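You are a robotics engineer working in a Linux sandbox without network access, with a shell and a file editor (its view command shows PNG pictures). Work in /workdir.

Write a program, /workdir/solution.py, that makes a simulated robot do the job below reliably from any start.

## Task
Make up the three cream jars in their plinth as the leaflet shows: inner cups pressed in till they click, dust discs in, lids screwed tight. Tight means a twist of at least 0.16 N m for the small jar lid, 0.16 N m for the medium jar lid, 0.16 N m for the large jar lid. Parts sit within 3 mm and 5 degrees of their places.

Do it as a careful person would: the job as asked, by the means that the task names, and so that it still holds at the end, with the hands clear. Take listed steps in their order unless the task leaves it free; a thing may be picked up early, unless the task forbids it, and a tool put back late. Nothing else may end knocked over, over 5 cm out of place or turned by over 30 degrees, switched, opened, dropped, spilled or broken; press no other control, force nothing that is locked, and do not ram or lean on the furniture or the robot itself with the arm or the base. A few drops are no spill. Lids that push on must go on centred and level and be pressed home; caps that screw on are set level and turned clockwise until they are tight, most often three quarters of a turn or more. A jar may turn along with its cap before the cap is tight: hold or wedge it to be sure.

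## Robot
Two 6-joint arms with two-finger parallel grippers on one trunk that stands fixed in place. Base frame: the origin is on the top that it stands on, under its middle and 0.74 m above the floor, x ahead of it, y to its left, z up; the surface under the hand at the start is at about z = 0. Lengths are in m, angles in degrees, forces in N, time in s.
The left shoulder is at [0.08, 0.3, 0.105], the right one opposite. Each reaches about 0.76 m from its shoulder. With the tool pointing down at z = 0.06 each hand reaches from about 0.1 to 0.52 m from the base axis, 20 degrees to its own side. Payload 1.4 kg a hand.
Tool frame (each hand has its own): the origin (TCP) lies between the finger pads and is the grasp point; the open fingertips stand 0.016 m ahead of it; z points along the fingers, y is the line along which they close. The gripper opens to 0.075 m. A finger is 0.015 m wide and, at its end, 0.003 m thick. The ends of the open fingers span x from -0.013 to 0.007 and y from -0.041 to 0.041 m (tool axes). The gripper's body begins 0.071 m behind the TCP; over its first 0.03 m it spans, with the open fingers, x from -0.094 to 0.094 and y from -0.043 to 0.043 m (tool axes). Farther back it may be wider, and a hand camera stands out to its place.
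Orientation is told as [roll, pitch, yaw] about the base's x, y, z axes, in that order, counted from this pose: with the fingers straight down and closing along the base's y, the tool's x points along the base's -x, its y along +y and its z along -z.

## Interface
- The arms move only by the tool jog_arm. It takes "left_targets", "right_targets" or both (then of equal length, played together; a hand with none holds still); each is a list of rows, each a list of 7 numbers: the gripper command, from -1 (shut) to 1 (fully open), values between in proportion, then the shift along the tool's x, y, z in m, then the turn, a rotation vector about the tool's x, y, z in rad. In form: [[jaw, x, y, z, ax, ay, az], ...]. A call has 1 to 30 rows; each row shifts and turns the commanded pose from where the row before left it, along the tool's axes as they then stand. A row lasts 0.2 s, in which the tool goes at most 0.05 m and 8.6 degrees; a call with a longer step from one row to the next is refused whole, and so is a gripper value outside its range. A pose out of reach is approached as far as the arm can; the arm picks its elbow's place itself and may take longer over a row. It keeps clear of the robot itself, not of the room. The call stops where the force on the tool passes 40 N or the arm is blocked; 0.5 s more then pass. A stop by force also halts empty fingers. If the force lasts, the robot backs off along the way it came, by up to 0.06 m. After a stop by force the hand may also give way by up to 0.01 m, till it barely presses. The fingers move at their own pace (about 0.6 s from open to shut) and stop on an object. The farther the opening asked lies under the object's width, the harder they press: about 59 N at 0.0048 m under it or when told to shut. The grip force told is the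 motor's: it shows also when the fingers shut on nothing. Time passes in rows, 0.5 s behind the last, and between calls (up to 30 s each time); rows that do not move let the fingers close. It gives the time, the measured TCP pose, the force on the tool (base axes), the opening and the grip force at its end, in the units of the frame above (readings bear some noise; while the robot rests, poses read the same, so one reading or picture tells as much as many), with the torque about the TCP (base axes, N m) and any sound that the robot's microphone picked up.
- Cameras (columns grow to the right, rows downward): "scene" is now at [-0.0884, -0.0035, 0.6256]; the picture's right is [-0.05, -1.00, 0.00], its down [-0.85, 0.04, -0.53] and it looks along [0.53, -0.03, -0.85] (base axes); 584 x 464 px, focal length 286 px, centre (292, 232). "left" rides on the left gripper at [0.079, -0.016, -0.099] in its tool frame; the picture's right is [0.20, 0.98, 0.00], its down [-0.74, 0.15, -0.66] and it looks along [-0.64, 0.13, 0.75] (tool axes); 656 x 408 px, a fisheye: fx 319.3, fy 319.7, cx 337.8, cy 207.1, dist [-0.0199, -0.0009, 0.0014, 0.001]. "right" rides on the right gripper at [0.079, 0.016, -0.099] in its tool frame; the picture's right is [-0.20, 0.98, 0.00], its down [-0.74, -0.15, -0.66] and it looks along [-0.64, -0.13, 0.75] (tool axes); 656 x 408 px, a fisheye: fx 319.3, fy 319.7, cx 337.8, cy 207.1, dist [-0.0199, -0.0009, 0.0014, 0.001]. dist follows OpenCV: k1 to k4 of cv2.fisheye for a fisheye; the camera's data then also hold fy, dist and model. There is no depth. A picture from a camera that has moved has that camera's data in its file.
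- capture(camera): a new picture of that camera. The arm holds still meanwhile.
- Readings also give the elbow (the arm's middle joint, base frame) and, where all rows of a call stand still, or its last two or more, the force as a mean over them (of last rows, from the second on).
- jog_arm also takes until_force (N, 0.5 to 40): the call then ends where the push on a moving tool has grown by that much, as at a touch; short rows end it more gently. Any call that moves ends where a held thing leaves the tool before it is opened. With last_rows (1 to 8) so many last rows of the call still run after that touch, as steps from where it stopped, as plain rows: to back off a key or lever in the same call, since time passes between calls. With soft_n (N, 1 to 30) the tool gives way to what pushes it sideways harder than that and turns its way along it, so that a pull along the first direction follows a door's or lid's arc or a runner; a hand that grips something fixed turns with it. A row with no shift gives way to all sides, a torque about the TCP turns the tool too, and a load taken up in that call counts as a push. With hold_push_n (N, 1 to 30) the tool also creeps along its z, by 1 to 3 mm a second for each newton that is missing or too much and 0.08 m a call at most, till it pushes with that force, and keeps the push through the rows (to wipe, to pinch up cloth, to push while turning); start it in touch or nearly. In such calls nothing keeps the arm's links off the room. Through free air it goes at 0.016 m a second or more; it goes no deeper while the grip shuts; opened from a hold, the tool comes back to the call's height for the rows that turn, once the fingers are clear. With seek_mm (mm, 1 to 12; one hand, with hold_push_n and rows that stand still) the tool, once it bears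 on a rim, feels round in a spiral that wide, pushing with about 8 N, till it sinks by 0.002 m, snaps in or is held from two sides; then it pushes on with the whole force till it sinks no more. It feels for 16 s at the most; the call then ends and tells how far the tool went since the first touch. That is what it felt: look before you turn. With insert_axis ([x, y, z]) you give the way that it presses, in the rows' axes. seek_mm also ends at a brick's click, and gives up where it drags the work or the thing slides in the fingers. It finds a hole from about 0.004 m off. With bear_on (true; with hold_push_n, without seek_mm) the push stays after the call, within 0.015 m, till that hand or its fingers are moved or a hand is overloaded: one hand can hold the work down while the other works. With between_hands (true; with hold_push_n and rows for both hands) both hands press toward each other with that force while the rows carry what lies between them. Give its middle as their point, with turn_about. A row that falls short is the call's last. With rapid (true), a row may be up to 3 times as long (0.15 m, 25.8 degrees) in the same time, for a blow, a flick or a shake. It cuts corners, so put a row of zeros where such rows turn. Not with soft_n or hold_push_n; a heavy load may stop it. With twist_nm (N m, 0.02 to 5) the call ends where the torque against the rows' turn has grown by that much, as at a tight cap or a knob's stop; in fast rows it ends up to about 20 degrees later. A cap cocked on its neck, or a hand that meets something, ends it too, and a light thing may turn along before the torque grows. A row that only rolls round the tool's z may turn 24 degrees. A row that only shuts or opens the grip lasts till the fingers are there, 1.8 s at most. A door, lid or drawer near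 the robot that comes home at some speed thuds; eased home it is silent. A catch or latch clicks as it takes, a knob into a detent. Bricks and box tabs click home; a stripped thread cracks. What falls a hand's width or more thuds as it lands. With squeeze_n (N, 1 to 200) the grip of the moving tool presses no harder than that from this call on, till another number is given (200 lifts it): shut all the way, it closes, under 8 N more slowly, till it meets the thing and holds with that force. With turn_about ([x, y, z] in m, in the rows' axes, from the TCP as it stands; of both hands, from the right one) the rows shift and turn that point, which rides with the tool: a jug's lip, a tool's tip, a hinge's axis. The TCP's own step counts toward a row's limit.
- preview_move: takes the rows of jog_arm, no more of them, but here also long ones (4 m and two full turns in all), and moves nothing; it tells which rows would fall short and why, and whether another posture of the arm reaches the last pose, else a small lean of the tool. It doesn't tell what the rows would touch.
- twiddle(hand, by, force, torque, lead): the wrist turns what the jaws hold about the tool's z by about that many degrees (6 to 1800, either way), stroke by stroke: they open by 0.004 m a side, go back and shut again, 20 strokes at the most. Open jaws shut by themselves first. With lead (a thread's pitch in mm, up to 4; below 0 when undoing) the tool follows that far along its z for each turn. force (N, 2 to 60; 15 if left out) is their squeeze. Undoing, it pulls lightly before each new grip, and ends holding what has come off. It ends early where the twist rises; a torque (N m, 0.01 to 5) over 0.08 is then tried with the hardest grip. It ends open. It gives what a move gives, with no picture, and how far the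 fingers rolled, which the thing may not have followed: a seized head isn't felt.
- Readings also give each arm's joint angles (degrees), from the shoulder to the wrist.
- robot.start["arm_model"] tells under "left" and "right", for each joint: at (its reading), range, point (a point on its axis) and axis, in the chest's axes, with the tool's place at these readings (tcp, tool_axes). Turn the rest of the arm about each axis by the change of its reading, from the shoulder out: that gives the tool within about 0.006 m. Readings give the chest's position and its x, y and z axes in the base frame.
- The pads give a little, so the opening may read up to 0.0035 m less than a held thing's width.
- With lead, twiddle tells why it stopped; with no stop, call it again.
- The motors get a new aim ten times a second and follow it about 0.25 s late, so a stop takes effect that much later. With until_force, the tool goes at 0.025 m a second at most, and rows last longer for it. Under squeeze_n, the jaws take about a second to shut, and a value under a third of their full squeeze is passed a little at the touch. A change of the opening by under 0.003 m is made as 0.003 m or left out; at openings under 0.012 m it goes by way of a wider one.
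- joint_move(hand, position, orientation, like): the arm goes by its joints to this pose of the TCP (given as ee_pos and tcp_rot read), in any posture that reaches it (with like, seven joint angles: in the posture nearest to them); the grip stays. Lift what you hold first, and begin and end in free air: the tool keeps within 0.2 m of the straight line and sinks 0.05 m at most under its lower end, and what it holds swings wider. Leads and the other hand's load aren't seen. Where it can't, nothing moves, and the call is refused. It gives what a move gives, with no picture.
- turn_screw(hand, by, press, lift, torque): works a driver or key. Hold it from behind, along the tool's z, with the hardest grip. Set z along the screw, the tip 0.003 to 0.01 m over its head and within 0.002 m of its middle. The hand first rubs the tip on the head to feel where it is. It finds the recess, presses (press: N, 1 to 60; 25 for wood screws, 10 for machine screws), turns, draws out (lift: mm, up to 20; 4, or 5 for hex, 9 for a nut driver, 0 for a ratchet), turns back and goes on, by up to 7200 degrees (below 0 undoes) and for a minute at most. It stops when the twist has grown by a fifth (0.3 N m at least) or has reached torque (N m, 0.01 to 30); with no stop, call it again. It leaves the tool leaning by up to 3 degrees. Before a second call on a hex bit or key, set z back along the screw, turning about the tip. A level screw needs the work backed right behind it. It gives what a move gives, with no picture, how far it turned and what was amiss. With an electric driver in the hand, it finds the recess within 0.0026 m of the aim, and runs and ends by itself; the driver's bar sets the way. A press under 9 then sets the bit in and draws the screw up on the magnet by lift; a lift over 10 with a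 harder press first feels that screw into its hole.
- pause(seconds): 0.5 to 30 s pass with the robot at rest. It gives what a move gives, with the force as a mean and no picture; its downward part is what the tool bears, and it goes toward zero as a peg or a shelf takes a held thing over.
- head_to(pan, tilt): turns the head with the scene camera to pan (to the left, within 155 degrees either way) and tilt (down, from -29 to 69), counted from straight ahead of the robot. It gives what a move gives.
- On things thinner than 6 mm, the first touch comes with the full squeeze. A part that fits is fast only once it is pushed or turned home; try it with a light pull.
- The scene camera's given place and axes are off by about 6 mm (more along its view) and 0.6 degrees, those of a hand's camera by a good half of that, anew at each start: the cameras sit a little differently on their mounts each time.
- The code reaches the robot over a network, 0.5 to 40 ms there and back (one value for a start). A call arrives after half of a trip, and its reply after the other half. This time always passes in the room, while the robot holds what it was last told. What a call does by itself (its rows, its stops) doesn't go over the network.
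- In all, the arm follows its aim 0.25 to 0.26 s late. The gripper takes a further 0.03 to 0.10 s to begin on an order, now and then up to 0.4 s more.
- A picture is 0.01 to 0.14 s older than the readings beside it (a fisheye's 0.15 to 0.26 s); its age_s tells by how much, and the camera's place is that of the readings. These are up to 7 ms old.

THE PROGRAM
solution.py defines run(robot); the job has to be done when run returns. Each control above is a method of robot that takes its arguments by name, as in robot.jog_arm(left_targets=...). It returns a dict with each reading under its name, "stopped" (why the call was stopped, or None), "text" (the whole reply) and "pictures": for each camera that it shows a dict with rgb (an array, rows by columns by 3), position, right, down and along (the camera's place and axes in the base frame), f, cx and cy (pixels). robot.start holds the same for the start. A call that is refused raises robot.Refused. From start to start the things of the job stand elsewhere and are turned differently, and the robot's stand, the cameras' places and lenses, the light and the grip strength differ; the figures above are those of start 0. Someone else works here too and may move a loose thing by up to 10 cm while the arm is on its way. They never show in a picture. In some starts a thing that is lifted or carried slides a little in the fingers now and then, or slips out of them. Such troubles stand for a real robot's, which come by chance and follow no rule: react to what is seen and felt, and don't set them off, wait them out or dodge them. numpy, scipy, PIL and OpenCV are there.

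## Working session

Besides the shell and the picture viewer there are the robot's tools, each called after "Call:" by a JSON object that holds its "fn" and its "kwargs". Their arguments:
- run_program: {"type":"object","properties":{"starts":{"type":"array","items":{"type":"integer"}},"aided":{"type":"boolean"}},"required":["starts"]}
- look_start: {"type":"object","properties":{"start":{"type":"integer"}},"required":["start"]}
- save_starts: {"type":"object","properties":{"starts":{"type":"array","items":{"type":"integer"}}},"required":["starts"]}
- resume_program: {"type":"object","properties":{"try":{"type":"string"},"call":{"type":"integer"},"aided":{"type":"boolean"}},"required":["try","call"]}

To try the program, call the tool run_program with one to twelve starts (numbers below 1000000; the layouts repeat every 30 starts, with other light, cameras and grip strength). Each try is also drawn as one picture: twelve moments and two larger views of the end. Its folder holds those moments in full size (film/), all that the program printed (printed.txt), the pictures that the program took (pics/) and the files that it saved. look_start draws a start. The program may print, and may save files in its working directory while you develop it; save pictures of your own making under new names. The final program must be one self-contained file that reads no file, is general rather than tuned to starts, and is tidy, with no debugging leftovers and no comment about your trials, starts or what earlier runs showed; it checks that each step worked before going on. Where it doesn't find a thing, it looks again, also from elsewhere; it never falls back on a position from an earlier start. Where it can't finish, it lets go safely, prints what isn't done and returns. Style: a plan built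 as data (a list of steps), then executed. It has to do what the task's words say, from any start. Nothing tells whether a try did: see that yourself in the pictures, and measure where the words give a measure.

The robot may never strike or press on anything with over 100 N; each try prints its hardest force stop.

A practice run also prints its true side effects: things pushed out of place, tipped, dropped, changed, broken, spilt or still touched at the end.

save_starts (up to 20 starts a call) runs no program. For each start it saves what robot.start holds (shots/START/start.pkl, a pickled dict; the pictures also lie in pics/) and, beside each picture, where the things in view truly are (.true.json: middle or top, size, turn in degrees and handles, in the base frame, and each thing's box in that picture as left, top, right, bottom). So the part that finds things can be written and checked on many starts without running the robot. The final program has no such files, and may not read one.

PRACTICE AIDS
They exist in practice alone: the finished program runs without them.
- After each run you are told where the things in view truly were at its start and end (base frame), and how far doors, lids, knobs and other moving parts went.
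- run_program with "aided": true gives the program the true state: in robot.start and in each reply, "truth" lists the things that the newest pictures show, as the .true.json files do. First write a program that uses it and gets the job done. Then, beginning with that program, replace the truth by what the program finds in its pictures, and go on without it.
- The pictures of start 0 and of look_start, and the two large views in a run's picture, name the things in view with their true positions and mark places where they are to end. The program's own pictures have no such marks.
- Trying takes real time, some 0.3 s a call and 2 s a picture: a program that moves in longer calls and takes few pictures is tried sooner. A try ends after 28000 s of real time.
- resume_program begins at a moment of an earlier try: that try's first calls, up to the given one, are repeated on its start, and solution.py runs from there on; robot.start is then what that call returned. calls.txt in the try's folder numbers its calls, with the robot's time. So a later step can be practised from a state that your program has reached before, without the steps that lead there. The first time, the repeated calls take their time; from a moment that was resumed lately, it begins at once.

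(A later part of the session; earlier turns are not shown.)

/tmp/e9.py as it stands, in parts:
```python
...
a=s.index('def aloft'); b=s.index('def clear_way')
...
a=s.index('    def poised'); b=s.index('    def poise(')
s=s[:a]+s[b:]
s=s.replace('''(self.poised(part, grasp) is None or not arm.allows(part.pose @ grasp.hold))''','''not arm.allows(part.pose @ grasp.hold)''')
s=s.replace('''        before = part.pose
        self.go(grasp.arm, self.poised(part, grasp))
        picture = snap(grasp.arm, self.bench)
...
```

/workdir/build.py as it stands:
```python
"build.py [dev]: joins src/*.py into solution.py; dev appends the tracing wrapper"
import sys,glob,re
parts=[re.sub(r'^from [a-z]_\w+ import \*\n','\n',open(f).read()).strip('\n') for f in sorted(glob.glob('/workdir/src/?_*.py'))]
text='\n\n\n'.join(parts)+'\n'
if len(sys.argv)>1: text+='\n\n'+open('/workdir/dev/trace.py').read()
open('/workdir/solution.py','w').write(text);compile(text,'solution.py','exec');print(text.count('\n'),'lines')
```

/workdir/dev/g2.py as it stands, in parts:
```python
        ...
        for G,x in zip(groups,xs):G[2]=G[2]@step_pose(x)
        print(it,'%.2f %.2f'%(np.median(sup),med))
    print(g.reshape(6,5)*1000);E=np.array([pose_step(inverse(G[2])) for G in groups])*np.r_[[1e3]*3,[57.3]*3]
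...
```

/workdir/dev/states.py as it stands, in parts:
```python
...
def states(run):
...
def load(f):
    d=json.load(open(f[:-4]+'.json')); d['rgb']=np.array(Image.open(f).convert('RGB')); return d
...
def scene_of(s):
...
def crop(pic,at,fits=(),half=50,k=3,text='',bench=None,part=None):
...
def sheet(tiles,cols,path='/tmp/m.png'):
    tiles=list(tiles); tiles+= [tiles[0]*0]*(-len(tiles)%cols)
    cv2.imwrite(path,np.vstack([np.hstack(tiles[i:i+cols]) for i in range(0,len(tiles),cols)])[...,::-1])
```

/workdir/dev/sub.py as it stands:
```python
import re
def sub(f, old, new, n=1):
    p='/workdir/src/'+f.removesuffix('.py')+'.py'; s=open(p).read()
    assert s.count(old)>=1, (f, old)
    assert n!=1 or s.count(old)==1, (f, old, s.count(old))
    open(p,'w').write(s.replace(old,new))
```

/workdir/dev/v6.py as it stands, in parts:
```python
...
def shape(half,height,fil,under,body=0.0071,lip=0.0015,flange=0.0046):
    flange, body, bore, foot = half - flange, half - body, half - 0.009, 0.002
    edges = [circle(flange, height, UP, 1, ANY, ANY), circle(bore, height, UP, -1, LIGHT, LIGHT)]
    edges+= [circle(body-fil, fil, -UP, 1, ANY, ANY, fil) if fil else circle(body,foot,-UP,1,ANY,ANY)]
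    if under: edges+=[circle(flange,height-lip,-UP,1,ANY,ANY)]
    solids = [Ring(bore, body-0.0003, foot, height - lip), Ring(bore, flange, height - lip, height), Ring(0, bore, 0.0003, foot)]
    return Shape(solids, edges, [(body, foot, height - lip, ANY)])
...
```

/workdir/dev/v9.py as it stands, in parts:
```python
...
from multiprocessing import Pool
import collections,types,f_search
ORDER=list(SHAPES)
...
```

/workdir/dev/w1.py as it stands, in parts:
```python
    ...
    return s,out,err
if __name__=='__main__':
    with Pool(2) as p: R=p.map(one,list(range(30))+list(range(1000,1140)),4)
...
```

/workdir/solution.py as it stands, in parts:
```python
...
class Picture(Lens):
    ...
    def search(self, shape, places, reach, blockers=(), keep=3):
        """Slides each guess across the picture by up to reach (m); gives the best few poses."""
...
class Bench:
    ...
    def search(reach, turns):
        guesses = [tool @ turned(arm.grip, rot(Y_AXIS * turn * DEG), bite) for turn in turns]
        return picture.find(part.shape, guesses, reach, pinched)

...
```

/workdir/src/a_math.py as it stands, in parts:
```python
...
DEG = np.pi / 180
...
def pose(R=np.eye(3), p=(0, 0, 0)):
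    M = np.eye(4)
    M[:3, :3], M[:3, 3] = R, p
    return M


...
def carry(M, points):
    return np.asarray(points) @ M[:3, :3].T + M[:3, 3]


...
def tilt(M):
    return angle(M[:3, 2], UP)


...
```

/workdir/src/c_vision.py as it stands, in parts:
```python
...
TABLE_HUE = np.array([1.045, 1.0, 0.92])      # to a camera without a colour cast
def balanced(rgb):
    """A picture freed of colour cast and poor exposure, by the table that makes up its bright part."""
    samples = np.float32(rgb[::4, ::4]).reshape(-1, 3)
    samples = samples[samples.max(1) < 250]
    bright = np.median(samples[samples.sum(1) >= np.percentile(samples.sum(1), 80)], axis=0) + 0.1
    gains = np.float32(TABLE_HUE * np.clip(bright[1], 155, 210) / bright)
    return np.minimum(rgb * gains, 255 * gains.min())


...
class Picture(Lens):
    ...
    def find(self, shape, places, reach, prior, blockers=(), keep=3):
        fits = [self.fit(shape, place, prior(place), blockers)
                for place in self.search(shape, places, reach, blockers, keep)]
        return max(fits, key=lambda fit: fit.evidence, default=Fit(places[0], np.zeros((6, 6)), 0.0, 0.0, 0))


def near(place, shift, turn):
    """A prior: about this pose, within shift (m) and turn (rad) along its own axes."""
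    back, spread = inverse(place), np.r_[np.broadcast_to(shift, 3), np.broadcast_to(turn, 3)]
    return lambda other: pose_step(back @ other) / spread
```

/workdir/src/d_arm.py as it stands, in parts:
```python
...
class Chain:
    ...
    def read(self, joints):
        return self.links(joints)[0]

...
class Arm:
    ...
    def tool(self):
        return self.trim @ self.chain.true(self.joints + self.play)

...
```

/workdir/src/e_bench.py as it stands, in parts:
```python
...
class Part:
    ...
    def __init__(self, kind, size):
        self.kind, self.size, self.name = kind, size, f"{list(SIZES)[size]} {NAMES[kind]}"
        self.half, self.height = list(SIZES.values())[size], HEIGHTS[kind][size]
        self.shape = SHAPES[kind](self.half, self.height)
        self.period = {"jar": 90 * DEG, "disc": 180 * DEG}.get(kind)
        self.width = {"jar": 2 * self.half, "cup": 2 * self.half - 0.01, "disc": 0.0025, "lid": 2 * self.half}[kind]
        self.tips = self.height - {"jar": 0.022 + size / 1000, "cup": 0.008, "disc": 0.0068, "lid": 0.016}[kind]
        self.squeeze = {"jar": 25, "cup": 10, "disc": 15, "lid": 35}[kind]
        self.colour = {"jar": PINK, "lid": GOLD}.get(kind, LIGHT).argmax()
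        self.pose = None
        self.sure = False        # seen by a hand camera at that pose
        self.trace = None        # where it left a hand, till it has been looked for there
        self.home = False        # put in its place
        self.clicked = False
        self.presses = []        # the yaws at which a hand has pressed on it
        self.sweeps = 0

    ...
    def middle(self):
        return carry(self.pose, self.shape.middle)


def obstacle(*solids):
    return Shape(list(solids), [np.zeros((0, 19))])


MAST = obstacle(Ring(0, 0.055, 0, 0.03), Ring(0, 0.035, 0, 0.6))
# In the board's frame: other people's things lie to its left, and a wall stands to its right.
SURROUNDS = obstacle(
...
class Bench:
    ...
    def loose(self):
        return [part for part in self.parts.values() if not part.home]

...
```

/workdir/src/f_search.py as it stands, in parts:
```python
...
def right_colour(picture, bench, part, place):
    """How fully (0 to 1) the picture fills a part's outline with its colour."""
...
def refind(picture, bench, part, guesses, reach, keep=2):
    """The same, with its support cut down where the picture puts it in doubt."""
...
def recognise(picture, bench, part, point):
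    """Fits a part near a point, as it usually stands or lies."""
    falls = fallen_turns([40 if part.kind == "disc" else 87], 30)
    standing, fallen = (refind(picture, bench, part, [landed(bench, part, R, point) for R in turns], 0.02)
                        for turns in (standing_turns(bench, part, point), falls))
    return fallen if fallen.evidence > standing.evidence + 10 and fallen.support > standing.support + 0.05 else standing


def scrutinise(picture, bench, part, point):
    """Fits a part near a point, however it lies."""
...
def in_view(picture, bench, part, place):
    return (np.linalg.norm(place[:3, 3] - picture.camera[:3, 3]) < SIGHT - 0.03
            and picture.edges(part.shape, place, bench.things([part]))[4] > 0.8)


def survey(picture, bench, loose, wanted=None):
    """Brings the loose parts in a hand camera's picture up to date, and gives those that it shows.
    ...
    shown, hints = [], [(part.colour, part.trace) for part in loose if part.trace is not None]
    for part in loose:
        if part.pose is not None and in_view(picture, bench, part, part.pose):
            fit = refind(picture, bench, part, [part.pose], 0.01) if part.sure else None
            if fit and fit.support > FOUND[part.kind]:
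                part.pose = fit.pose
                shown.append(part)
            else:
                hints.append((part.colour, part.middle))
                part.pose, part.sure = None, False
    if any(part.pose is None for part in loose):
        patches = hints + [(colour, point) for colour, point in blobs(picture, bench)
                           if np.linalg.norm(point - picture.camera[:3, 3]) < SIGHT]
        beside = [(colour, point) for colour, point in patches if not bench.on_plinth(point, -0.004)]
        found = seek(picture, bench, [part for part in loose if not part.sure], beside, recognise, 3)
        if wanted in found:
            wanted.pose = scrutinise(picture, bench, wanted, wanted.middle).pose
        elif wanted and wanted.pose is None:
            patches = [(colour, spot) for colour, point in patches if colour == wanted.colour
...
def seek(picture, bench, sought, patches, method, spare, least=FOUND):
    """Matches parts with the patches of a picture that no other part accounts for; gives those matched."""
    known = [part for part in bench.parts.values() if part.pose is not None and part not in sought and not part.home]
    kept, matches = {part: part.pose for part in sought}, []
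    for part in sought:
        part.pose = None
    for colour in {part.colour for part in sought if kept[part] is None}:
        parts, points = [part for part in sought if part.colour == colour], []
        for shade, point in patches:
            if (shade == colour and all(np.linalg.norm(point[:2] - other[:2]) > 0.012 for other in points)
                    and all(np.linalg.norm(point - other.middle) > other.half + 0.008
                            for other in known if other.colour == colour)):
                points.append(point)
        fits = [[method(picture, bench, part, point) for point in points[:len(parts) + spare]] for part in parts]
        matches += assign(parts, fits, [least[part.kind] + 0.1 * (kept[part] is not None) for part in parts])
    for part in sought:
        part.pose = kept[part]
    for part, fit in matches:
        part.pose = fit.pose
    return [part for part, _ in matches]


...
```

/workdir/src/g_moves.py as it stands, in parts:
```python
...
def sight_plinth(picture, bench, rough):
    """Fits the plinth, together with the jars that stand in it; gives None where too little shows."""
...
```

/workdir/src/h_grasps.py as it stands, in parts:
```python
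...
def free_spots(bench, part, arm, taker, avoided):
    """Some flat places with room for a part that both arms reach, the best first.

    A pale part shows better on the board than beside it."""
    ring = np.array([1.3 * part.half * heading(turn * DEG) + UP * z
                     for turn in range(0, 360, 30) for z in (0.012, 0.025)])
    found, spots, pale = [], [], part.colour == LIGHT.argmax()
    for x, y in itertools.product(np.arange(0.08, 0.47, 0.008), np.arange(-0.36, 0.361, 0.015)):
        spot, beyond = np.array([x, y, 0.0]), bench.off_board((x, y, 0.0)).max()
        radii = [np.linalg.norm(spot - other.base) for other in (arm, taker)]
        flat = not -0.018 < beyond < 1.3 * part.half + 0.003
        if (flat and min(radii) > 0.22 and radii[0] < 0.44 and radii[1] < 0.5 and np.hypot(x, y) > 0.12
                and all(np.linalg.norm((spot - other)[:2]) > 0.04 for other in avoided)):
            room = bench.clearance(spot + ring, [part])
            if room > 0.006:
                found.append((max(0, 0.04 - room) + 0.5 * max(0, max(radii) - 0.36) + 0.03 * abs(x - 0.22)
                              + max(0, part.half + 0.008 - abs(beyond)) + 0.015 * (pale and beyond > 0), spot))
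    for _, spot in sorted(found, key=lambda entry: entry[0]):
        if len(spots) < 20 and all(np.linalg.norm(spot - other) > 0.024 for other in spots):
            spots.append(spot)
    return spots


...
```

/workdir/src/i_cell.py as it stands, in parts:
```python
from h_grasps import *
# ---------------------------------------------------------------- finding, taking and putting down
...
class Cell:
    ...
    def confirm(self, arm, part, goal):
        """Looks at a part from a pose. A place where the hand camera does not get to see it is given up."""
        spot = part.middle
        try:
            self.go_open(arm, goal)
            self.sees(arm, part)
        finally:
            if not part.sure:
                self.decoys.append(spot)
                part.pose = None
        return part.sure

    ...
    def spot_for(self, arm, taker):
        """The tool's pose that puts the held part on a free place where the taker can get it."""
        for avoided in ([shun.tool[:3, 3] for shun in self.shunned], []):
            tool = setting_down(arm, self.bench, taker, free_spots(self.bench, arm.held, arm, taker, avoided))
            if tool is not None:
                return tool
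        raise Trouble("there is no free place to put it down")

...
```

```bash
cd /workdir && cat > /tmp/t.py <<'E'
exec(open('/workdir/dev/states.py').read())
S=states('040_start1035')
s=[s for s in S if s['n']==75][0]
b,pic=scene_of(s); part=b.parts['cup',2]
print(part.pose[:3,3]*1e3, part.sure, in_view(pic,b,part,part.pose))
P=part.pose; part.pose=None
pt=carry(P,part.shape.middle)
tiles=[]
for f in (recognise(pic,b,part,pt),scrutinise(pic,b,part,pt)):
    print(f.pose[:3,3]*1e3,tilt(f.pose)/DEG,f.support,f.count,f.view,f.breadth,right_colour(pic,b,part,f.pose))
    tiles.append(crop(pic,pt,[(part.shape,f.pose)],70,3))
sheet(tiles,2)
for s in S:
    if 74<s['n']<90: print(s['n'],s['tool'][:3,3]*1e3, {k:v[0][:3,3]*1e3 for k,v in s['parts'].items() if k[0]=='cup' and v[0] is not None})
E
python3 /tmp/t.py; sed -n 76,82p runs/040_start1035/calls.txt | cut -c1-200
```

```text
[114.3 -33.9   2.2] False True
[ 99.5 -35.3   1.7] 3.2910116911234932 0.49423415739859067 73 1.0 0.1893610451152099 1.0
[102.1 -38.2  -1.1] 0.9415214960740396 0.5732104221187699 85 1.0 0.26719519770428135 1.0
75 [114.8  72.7 109. ] {('cup', 0): array([220.3, 119.4,   7.8]), ('cup', 1): array([200.6,  21.9,   4.6]), ('cup', 2): array([114.3, -33.9,   2.2])}
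87 [111.5  73.9 106.1] {('cup', 0): array([220.3, 119.4,   7.8]), ('cup', 1): array([200.6,  21.9,   4.6])}
76 127.8 s jog_arm
77 128.9 s jog_arm
78 130.2 s jog_arm
79 131.5 s jog_arm
80 132.7 s jog_arm
81 133.8 s jog_arm
82 135.4 s jog_arm
```

View /tmp/m.png

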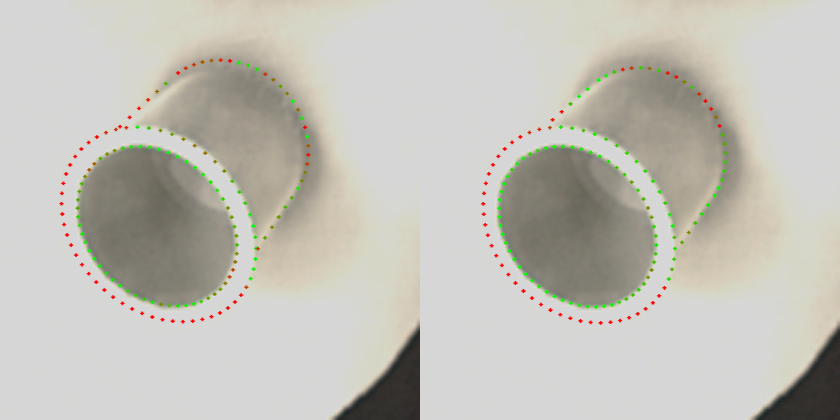

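```bash
cd /workdir && cat > /tmp/t.py <<'E'
exec(open('/workdir/dev/states.py').read())
import c_vision
S=states('040_start1035')
s=[s for s in S if s['n']==75][0]
raw=load(s['file'])['rgb']
print(raw[140,118:140].T)
def new(rgb):
    samples = np.float32(rgb[::4, ::4]).reshape(-1, 3)
    samples = samples[samples.max(1) < 250]
    bright = np.median(samples[samples.sum(1) >= np.percentile(samples.sum(1), 80)], axis=0) + 0.1
    grey = rgb * np.float32(np.clip(bright[1], 155, 210) / bright)
    clipped = (np.float32(rgb) - 238).clip(0, 12) / 12
    return (grey + clipped * (grey.max(2, keepdims=True) - grey)) * np.float32(TABLE_HUE)
tiles=[]
for fn in (c_vision.balanced,new):
    c_vision.balanced=fn
    b,pic=scene_of(s); part=b.parts['cup',2]
    P=part.pose; part.pose=None
    pt=carry(P,part.shape.middle)
    pic.rgb0=pic.rgb
    for f in (recognise(pic,b,part,pt),scrutinise(pic,b,part,pt)):
        print(f.pose[:3,3]*1e3,tilt(f.pose)/DEG,f.support,f.count,f.view,f.breadth,right_colour(pic,b,part,f.pose),pic.rgb.max(),pic.faint)
        pic.rgb=pic.rgb0*0.85
        tiles.append(crop(pic,pt,[(part.shape,f.pose)],70,3))
        pic.rgb=pic.rgb0
sheet(tiles,4)
E
python3 /tmp/t.py; ls dev; head -30 dev/q3.py; head -40 dev/h1.py
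```

```text
[[188 188 188 188 187 187 185 186 187 185 184 183 185 194 201 202 202 203 197 151 101  96]
 [243 243 243 243 244 244 242 242 244 242 240 239 242 251 255 255 255 255 247 195 137 127]
 [254 255 255 255 255 255 255 255 255 255 253 252 252 255 255 255 255 255 255 207 149 138]]
[ 99.5 -35.3   1.7] 3.2910116911234932 0.49423415739859067 73 1.0 0.1893610451152099 1.0 214.1069 [2.5 2.4 2.2]
[102.1 -38.2  -1.1] 0.9415214960740396 0.5732104221187699 85 1.0 0.26719519770428135 1.0 214.1069 [2.5 2.4 2.2]
[102.1 -37.9   0.6] 0.2423576210597953 0.821670286022733 121 1.0 0.38680084346778865 1.0 289.76434 [2.9 2.7 2.2]
[102.  -37.9   0.6] 0.24082278486741798 0.8252818298828253 121 1.0 0.38760671543347175 1.0 289.76434 [2.9 2.7 2.2]
__pycache__
ba.py
c1.py
c2.py
cal.pkl
chains.pkl
ck_lid0.pkl
ck_lid1.pkl
ck_lid2.pkl
dims.py
drop.py
exp_preview.py
exp_preview2.py
exp_preview3.py
exp_preview4.py
exp_text.py
f1.py
f2.py
f3.py
f_eyes_old.py
fing.npy
fit0.py
fit1.py
fr.py
g1.py
g2.py
gather.py
h1.py
h2.py
k1.py
k2.py
kin.py
lg.sh
lib0.py
m1.py
m2.py
mont.py
oracle.pkl
p2.py
p3.py
p4.py
pic.py
q1.py
q2.py
q3.py
q4.py
s0.py
s1.py
s2.py
s3.py
s4.py
states.py
stats.py
sub.py
t1.py
t2.py
trace.py
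v1.py
v2.py
v3.py
v4.py
v5.py
v6.py
v7.py
v8.py
v9.py
w1.py
x.py
"scene search on the saved starts, against the truth"
import sys;A=sys.argv;sys.argv=['x','99','0']
exec(open('/workdir/dev/h1.py').read())
import collections
C=collections.Counter()
for s in range(int(A[1]),30,2):
    cell=setup(s); b=cell.bench; true={p:p.middle for p in b.parts.values() if p.pose is not None}
    d=cell.robot.start['pictures']['scene']; pic=Picture(d,camera_pose(d))
    pic.camera=b.plinth@inverse(find_plinth(pic))@pic.camera
    for p in b.parts.values(): p.pose=None; p.sure=False
    bl=[(c,p) for c,p in blobs(pic,b) if not b.on_plinth(p,-0.004) and not any(a.masks(pic.camera[:3,3],p) for a in cell.arms)]
    seek(pic,b,b.loose(),bl,recognise,8,GLIMPSED); out=[]
    for p,t in true.items():
        k='none' if p.pose is None else 'ok' if np.linalg.norm((p.middle-t)[:2])<.025 else 'wrong'
        if k!='ok' and (any(a.masks(pic.camera[:3,3],t) for a in cell.arms) or pic.hidden(t[None],[(hand_shape(.075),a.tool) for a in cell.arms],.02)[0]): k+='-masked'
        C[p.kind,k]+=1
        if k in('none','wrong'): out.append(f'{p.name} {k}')
    print(s,sum(c==0 for c,_ in bl),out,flush=True)
print(sorted(C.items()))
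"plans every part's way to its seat from the true places; 'fall' makes parts lie at random"
import sys,pickle,json,time;sys.path.insert(0,'/workdir/src')
from j_steps import *
np.set_printoptions(precision=0,suppress=True)
class Rb: Refused=KeyError
def setup(s,SH=np.zeros(3)):
    rb=Rb(); rb.start=pickle.load(open(f'/workdir/shots/{s}/start.pkl','rb'))
    th={}
    for c in ('left','right','scene'): th.update({t['name']:t for t in json.load(open(f'/workdir/shots/{s}/pics/000_{c}.true.json'))['things']})
    cell=Cell(rb); b=cell.bench
    b.lay_out(pose(p=(*th['jar plinth']['centre'][:2]+SH[:2],PLINTH_TOP)))
    d=rb.start['pictures']['scene']; find_leaflet(Picture(d,camera_pose(d)),b)
    cell.note=""
    for p in b.parts.values():
        t=th.get(p.name)
        if not t: continue
        c=np.array(t['centre'])+SH; o=b.off_board(c); ax=int(o.argmax()); out=np.eye(3)[ax]*np.sign(carry(inverse(b.board),c)[ax])
        p.pose=landed(b,p,rot(np.cross(UP,out)*t['tilt']*DEG)@rot(UP*t['yaw']*DEG),c); p.sure=True
    return cell
def plan(cell,p):
    b=cell.bench; seaters=cell.seaters(p); way=[]; fav=None
    for _ in range(6):
        g=cell.choose(p,seaters,fav)
        if g is None: return way+['NO GRASP t%.0f %s'%(tilt(p.pose)/DEG,p.middle*1e3)]
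        a=g.arm; way.append('%s%.0f'%(a.side[0],angle(g.hold[:3,2],-UP)/DEG))
        if lookout(a,p.middle,yaw_of(p.pose@g.hold)) is None: way.append('NO LOOKOUT')
        a.joints=a.joints_for(p.pose@g.hold); a.held,a.grip,a.span,p.pose=p,inverse(g.settled),g.span,None
        if a in seaters and g.direct: a.held=None; return way
        fav=None if a in seaters else seaters[0]
        try: tool=cell.spot_for(a,a if a in seaters else seaters[0])
        except Trouble: a.held=None; return way+['NO SPOT']
        up=nearly(a,shifted(tool,UP*.07),carry(tool,a.grip[:3,3]))
        if up is None or aloft(a,up) is None: way.append('NO ALOFT')
        place=tool@a.grip; a.held=None; t=tilt(place)/DEG; z=place[:3,2]
        way.append('>%.0f'%t); p.pose=come_to_rest(b,p,place)
    return way+['ENDLESS']
rng=np.random.default_rng(int(sys.argv[2])); fall=len(sys.argv)>3
for s in range(int(sys.argv[1]),30,2):
    cell=setup(s,rng.normal(0,.006,3)*[1,1,0]); b=cell.bench; out=[]; t0=time.time()
    for kind,sizes,_ in LEAFLET_STEPS:
```

View /tmp/m.png

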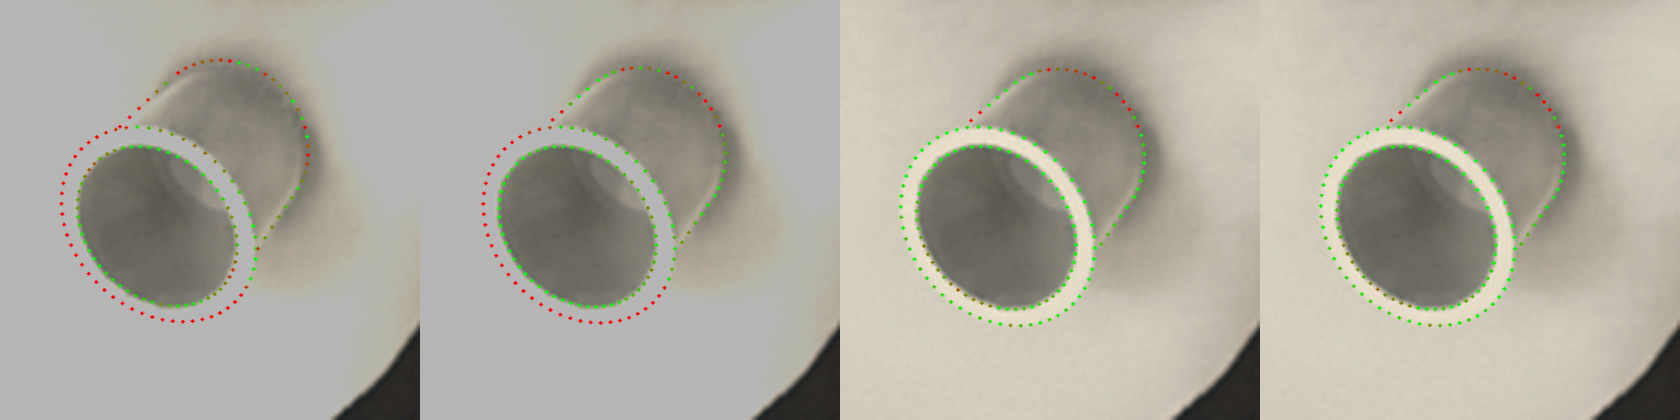

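```bash
cd /workdir && nproc && cat > dev/b1.py <<'E'
"old against new white balance on the logged hand pictures"
exec(open('/workdir/dev/states.py').read())
import c_vision, collections
from multiprocessing import Pool
old=c_vision.balanced
def new(rgb):
    samples = np.float32(rgb[::4, ::4]).reshape(-1, 3)
    samples = samples[samples.max(1) < 250]
    bright = np.median(samples[samples.sum(1) >= np.percentile(samples.sum(1), 80)], axis=0) + 0.1
    grey = rgb * np.float32(np.clip(bright[1], 155, 210) / bright)
    clipped = (np.float32(rgb) - 238).clip(0, 12) / 12
    return (grey + clipped * (grey.max(2, keepdims=True) - grey)) * np.float32(TABLE_HUE)
def one(s):
    out=collections.defaultdict(list)
    for fn in (old,new):
        c_vision.balanced=fn
        b,pic=scene_of(s)
        for p in b.loose():
            if p.pose is not None and p.sure and in_view(pic,b,p,p.pose):
                f=refind(pic,b,p,[p.pose],0.01); out['loose',p.kind,p.size].append((f.support,f.pose[:3,3]))
        f=sight_plinth(pic,b,False); out['plinth','',0].append((f.support,f.pose[:3,3]) if f else (0,np.zeros(3)))
        if s['held']:
            p=b.parts[s['held'][0]]; pic.blockers=pic.blockers[:1]
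            f=pic.find(p.shape,[s['tool']@s['held'][1]],0.004,lambda g:near(g,.003,3*DEG)); out['held',p.kind,0].append((f.support,f.pose[:3,3]))
    return [(s['run'],s['n'],k[:2],v[0][0],v[1][0],np.linalg.norm(v[0][1]-v[1][1])) for k,v in out.items() if len(v)==2]
if __name__=='__main__':
    S=[s for r in sorted(glob.glob('/workdir/runs/040_*')) for s in states(os.path.basename(r)) if s['side']!='scene' and s['n']>55]
    with Pool(2) as P: R=[r for x in P.map(one,S,8) for r in x]
    pickle.dump(R,open('/tmp/b1.pkl','wb'))
    G=collections.defaultdict(list)
    for r in R: G[r[2]].append(r[3:])
    for k,v in sorted(G.items()):
        v=np.array(v); d=v[:,1]-v[:,0]
        print(k,len(v),'mean %.3f -> %.3f'%tuple(v[:,:2].mean(0)),'better',(d>.05).sum(),'worse',(d<-.05).sum(),'worst %.2f'%d.min(),'shift p95 %.2f mm'%(1e3*np.percentile(v[:,2],95)))
    for r in sorted(R,key=lambda r:r[4]-r[3])[:10]: print(r[:3],'%.2f %.2f'%r[3:5])
E
time python3 dev/b1.py
```

```text
2
('held', 'cup') 129 mean 0.705 -> 0.704 better 0 worse 0 worst -0.01 shift p95 0.07 mm
('held', 'disc') 149 mean 0.840 -> 0.840 better 0 worse 0 worst -0.02 shift p95 0.14 mm
('held', 'jar') 157 mean 0.752 -> 0.753 better 1 worse 0 worst -0.03 shift p95 0.08 mm
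('held', 'lid') 164 mean 0.625 -> 0.625 better 0 worse 0 worst -0.02 shift p95 0.15 mm
('loose', 'cup') 197 mean 0.819 -> 0.828 better 6 worse 0 worst -0.01 shift p95 0.31 mm
('loose', 'disc') 254 mean 0.895 -> 0.902 better 8 worse 0 worst -0.02 shift p95 1.07 mm
('loose', 'jar') 98 mean 0.750 -> 0.752 better 2 worse 0 worst -0.02 shift p95 0.18 mm
('loose', 'lid') 165 mean 0.789 -> 0.790 better 0 worse 0 worst -0.02 shift p95 0.16 mm
('plinth', '') 1284 mean 0.536 -> 0.535 better 3 worse 3 worst -0.63 shift p95 0.23 mm
('040_start1063', 906, ('plinth', '')) 0.63 0.00
('040_start1035', 238, ('plinth', '')) 0.47 0.00
('040_start1063', 693, ('plinth', '')) 0.45 0.00
('040_start1035', 862, ('plinth', '')) 0.65 0.61
('040_start1035', 75, ('held', 'jar')) 0.81 0.78
('040_start1119', 492, ('plinth', '')) 0.78 0.75
('040_start1035', 464, ('plinth', '')) 0.54 0.51
('040_start1132', 385, ('plinth', '')) 0.52 0.49
('040_start1035', 867, ('plinth', '')) 0.73 0.70
('040_start1035', 520, ('plinth', '')) 0.64 0.61
real	2m13.994s
user	4m4.709s
sys	0m16.681s
```

```bash
cd /workdir && cat > /tmp/e.py <<'E'
exec(open('/workdir/dev/sub.py').read())
sub('c_vision','''    """A picture freed of colour cast and poor exposure, by the table that makes up its bright part."""
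''','''    """A picture freed of colour cast and poor exposure, by the table that makes up its bright part.

    A channel that is at its limit is made up from the others."""
''')
sub('c_vision','''    gains = np.float32(TABLE_HUE * np.clip(bright[1], 155, 210) / bright)
    return np.minimum(rgb * gains, 255 * gains.min())
''','''    neutral = rgb * np.float32(np.clip(bright[1], 155, 210) / bright)
    at_limit = (np.float32(rgb) - 238).clip(0, 12) / 12
    return (neutral + at_limit * (neutral.max(2, keepdims=True) - neutral)) * np.float32(TABLE_HUE)
''')
sub('e_bench','''        self.home = False        # put in its place
''','''        self.missed = None       # where it was last lost from sight
        self.home = False        # put in its place
''')
sub('e_bench','''        return carry(self.pose, self.shape.middle)

''','''        return carry(self.pose, self.shape.middle)

    def forget(self):
        """Gives up its pose, but notes the place, since it may still stand there."""
        if self.pose is not None:
            self.missed = self.middle
        self.pose, self.sure = None, False

''')
sub('f_search','''                hints.append((part.colour, part.middle))
                part.pose, part.sure = None, False
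''','''                hints.append((part.colour, part.middle))
                part.forget()
''')
sub('i_cell','''        for part in sought:
            part.pose = None
        patches''','''        for part in sought:
            part.forget()
        patches''')
sub('i_cell','''                self.decoys.append(spot)
                part.pose = None
''','''                self.decoys.append(spot)
                part.forget()
''')
sub('i_cell','''            part.pose, part.sure = None, False
            survey(picture''','''            part.forget()
            survey(picture''')
sub('i_cell','''        for avoided in ([shun.tool[:3, 3] for shun in self.shunned], []):
''','''        failed = [(shun.tool[:3, 3], 0.04) for shun in self.shunned]
        doubtful = [(other.missed, 0.075) for other in self.bench.loose()
                    if other is not arm.held and other.pose is None and other.missed is not None]
        for avoided in (failed + doubtful, []):
''')
sub('h_grasps','''    A pale part shows better on the board than beside it."""''','''    avoided lists places with the distance to keep from each. A pale part shows better on the board than beside it."""''')
sub('h_grasps','''[:2]) > 0.04 for other in avoided)):''','''[:2]) > distance for other, distance in avoided)):''')
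E
python3 /tmp/e.py && diff -r bak/src_10 src -x __pycache__; awk 'length>120{print FILENAME": "FNR}' src/*.py
(python3 dev/h1.py 0 1 > /tmp/h0.txt 2>&1; python3 dev/q3.py 0 > /tmp/q0.txt 2>&1) & (python3 dev/h1.py 1 1 > /tmp/h1.txt 2>&1; python3 dev/q3.py 1 > /tmp/q1.txt 2>&1); wait; grep -c . /tmp/h0.txt /tmp/h1.txt; grep -h "NO \|ENDLESS\|Error" /tmp/h0.txt /tmp/h1.txt | cut -c1-300; cat /tmp/q0.txt /tmp/q1.txt | cut -c1-400
```

```text
diff -r -x __pycache__ bak/src_10/c_vision.py src/c_vision.py
12c12,14
<     """A picture freed of colour cast and poor exposure, by the table that makes up its bright part."""
---
>     """A picture freed of colour cast and poor exposure, by the table that makes up its bright part.
> 
>     A channel that is at its limit is made up from the others."""
16,17c18,20
<     gains = np.float32(TABLE_HUE * np.clip(bright[1], 155, 210) / bright)
<     return np.minimum(rgb * gains, 255 * gains.min())
---
>     neutral = rgb * np.float32(np.clip(bright[1], 155, 210) / bright)
>     at_limit = (np.float32(rgb) - 238).clip(0, 12) / 12
>     return (neutral + at_limit * (neutral.max(2, keepdims=True) - neutral)) * np.float32(TABLE_HUE)
diff -r -x __pycache__ bak/src_10/e_bench.py src/e_bench.py
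24a25
>         self.missed = None       # where it was last lost from sight
32a34,39
> 
>     def forget(self):
>         """Gives up its pose, but notes the place, since it may still stand there."""
>         if self.pose is not None:
>             self.missed = self.middle
>         self.pose, self.sure = None, False
diff -r -x __pycache__ bak/src_10/f_search.py src/f_search.py
216c216
<                 part.pose, part.sure = None, False
---
>                 part.forget()
diff -r -x __pycache__ bak/src_10/h_grasps.py src/h_grasps.py
137c137
<     A pale part shows better on the board than beside it."""
---
>     avoided lists places with the distance to keep from each. A pale part shows better on the board than beside it."""
146c146
<                 and all(np.linalg.norm((spot - other)[:2]) > 0.04 for other in avoided)):
---
>                 and all(np.linalg.norm((spot - other)[:2]) > distance for other, distance in avoided)):
diff -r -x __pycache__ bak/src_10/i_cell.py src/i_cell.py
34c34
<             part.pose = None
---
>             part.forget()
65c65
<                 part.pose = None
---
>                 part.forget()
166c166
<             part.pose, part.sure = None, False
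---
>             part.forget()
214c214,217
<         for avoided in ([shun.tool[:3, 3] for shun in self.shunned], []):
---
>         failed = [(shun.tool[:3, 3], 0.04) for shun in self.shunned]
>         doubtful = [(other.missed, 0.075) for other in self.bench.loose()
>                     if other is not arm.held and other.pose is None and other.missed is not None]
>         for avoided in (failed + doubtful, []):
/tmp/h0.txt:15
/tmp/h1.txt:15
0 163 []
2 210 []
4 173 []
6 186 ['medium jar lid none']
8 159 []
10 130 []
12 187 []
14 153 []
16 166 []
18 163 []
20 200 []
22 179 []
24 167 []
26 204 []
28 178 ['small jar lid wrong', 'medium jar lid wrong', 'large jar lid none']
[(('cup', 'ok'), 45), (('disc', 'ok'), 45), (('jar', 'none-masked'), 3), (('jar', 'ok'), 42), (('lid', 'none'), 2), (('lid', 'none-masked'), 5), (('lid', 'ok'), 34), (('lid', 'wrong'), 2), (('lid', 'wrong-masked'), 2)]
1 171 []
3 179 []
5 202 []
7 220 []
9 175 []
11 189 []
13 151 []
15 186 []
17 162 []
19 165 []
21 181 []
23 185 []
25 175 ['large jar lid none']
27 183 []
29 167 []
[(('cup', 'ok'), 45), (('disc', 'ok'), 45), (('jar', 'none-masked'), 3), (('jar', 'ok'), 41), (('jar', 'wrong-masked'), 1), (('lid', 'none'), 1), (('lid', 'none-masked'), 2), (('lid', 'ok'), 40), (('lid', 'wrong-masked'), 2)]
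```

```bash
cd /workdir && sed 's#/workdir/src#/workdir/bak/src_10#' dev/h1.py > /tmp/h1_old.py && sed 's#/workdir/dev/h1.py#/tmp/h1_old.py#' dev/q3.py > /tmp/q3_old.py && (python3 /tmp/q3_old.py 0 | tail -1 & python3 /tmp/q3_old.py 1 | tail -1; wait); python3 dev/v1.py | tail -3 | cut -c1-600
python3 build.py && python3 - <<'E'
import ast,re,collections
src=open('/workdir/solution.py').read(); t=ast.parse(src)
names=collections.Counter(re.findall(r'[A-Za-z_]\w*',src))
defs=set()
for n in ast.walk(t):
    if isinstance(n,(ast.FunctionDef,ast.ClassDef)): defs.add(n.name)
    if isinstance(n,ast.Name) and isinstance(n.ctx,ast.Store): defs.add(n.id)
    if isinstance(n,ast.Attribute) and isinstance(n.ctx,ast.Store): defs.add(n.attr)
    if isinstance(n,ast.arg): defs.add(n.arg)
    if isinstance(n,ast.alias): defs.add((n.asname or n.name))
print('used once:',sorted(d for d in defs if names[d]<2))
for f in ast.walk(t):
    if isinstance(f,ast.FunctionDef):
        loads={n.id for n in ast.walk(f) if isinstance(n,ast.Name) and isinstance(n.ctx,ast.Load)}
        st={n.id for n in ast.walk(f) if isinstance(n,ast.Name) and isinstance(n.ctx,ast.Store)}|{a.arg for a in f.args.args}
        u=st-loads-{'_','self'}
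        if u: print(f.name,u)
print('long',[i for i,l in enumerate(src.split('\n'),1) if len(l)>120])
print([l for l in src.split('\n') if re.search(r'open\(|truth|pickle|trial|start \d|print\(',l)])
E
```

```text
[(('cup', 'ok'), 45), (('disc', 'ok'), 45), (('jar', 'none-masked'), 3), (('jar', 'ok'), 41), (('jar', 'wrong-masked'), 1), (('lid', 'none'), 1), (('lid', 'none-masked'), 2), (('lid', 'ok'), 40), (('lid', 'wrong-masked'), 2)]
[(('cup', 'ok'), 45), (('disc', 'ok'), 45), (('jar', 'none-masked'), 3), (('jar', 'ok'), 42), (('lid', 'none'), 2), (('lid', 'none-masked'), 5), (('lid', 'ok'), 34), (('lid', 'wrong'), 2), (('lid', 'wrong-masked'), 2)]
('lid', 'up') {'ok': 47}
1 lcup t87 o,m,o; 1 scup t67 o,p122,o; 11 slid t162 p150,o,o; 11 mdisc t24 o,p85,o; 14 mcup t86 o,o,p92; 14 sdisc t149 f,o,o; 22 slid t90 o,p90; 4 scup t85 p122,p98; 8 llid t171 p151,p145,o; 8 slid t166 o,o,p161; 8 mcup t2 p176,p60
total Counter({'ok': 306, 'pose': 12, 'miss': 1, 'false': 1}) time 2.71
2354 lines
used once: []
long []
['    def go_open(self, arm, goal):', '            self.go_open(arm, goal)', '        self.go_open(arm, goal)', '            print(f"{step.name}: {trouble}")', '    print("Not done: " + "; ".join(left) if left else "All three jars are made up.")']
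```

```bash
cd /workdir && python3 build.py && grep -c "development tracing" solution.py; tail -12 solution.py; rm -rf bak/src_11 && cp -r src bak/src_11 && cp solution.py bak/solution_11.py; ls runs | tail -3
```

```text
2354 lines
0
            cell.let_go()
    return False


def run(robot):
    cell, done = Cell(robot), set()
    plan = make_plan(cell)
    for step in plan:
        if step.name not in done and done.issuperset(step.needs) and carry_out(cell, step):
            done.add(step.name)
    left = dict.fromkeys(step.name for step in plan if step.name not in done)
    print("Not done: " + "; ".join(left) if left else "All three jars are made up.")
040_start1119
040_start1132
040_start72
```

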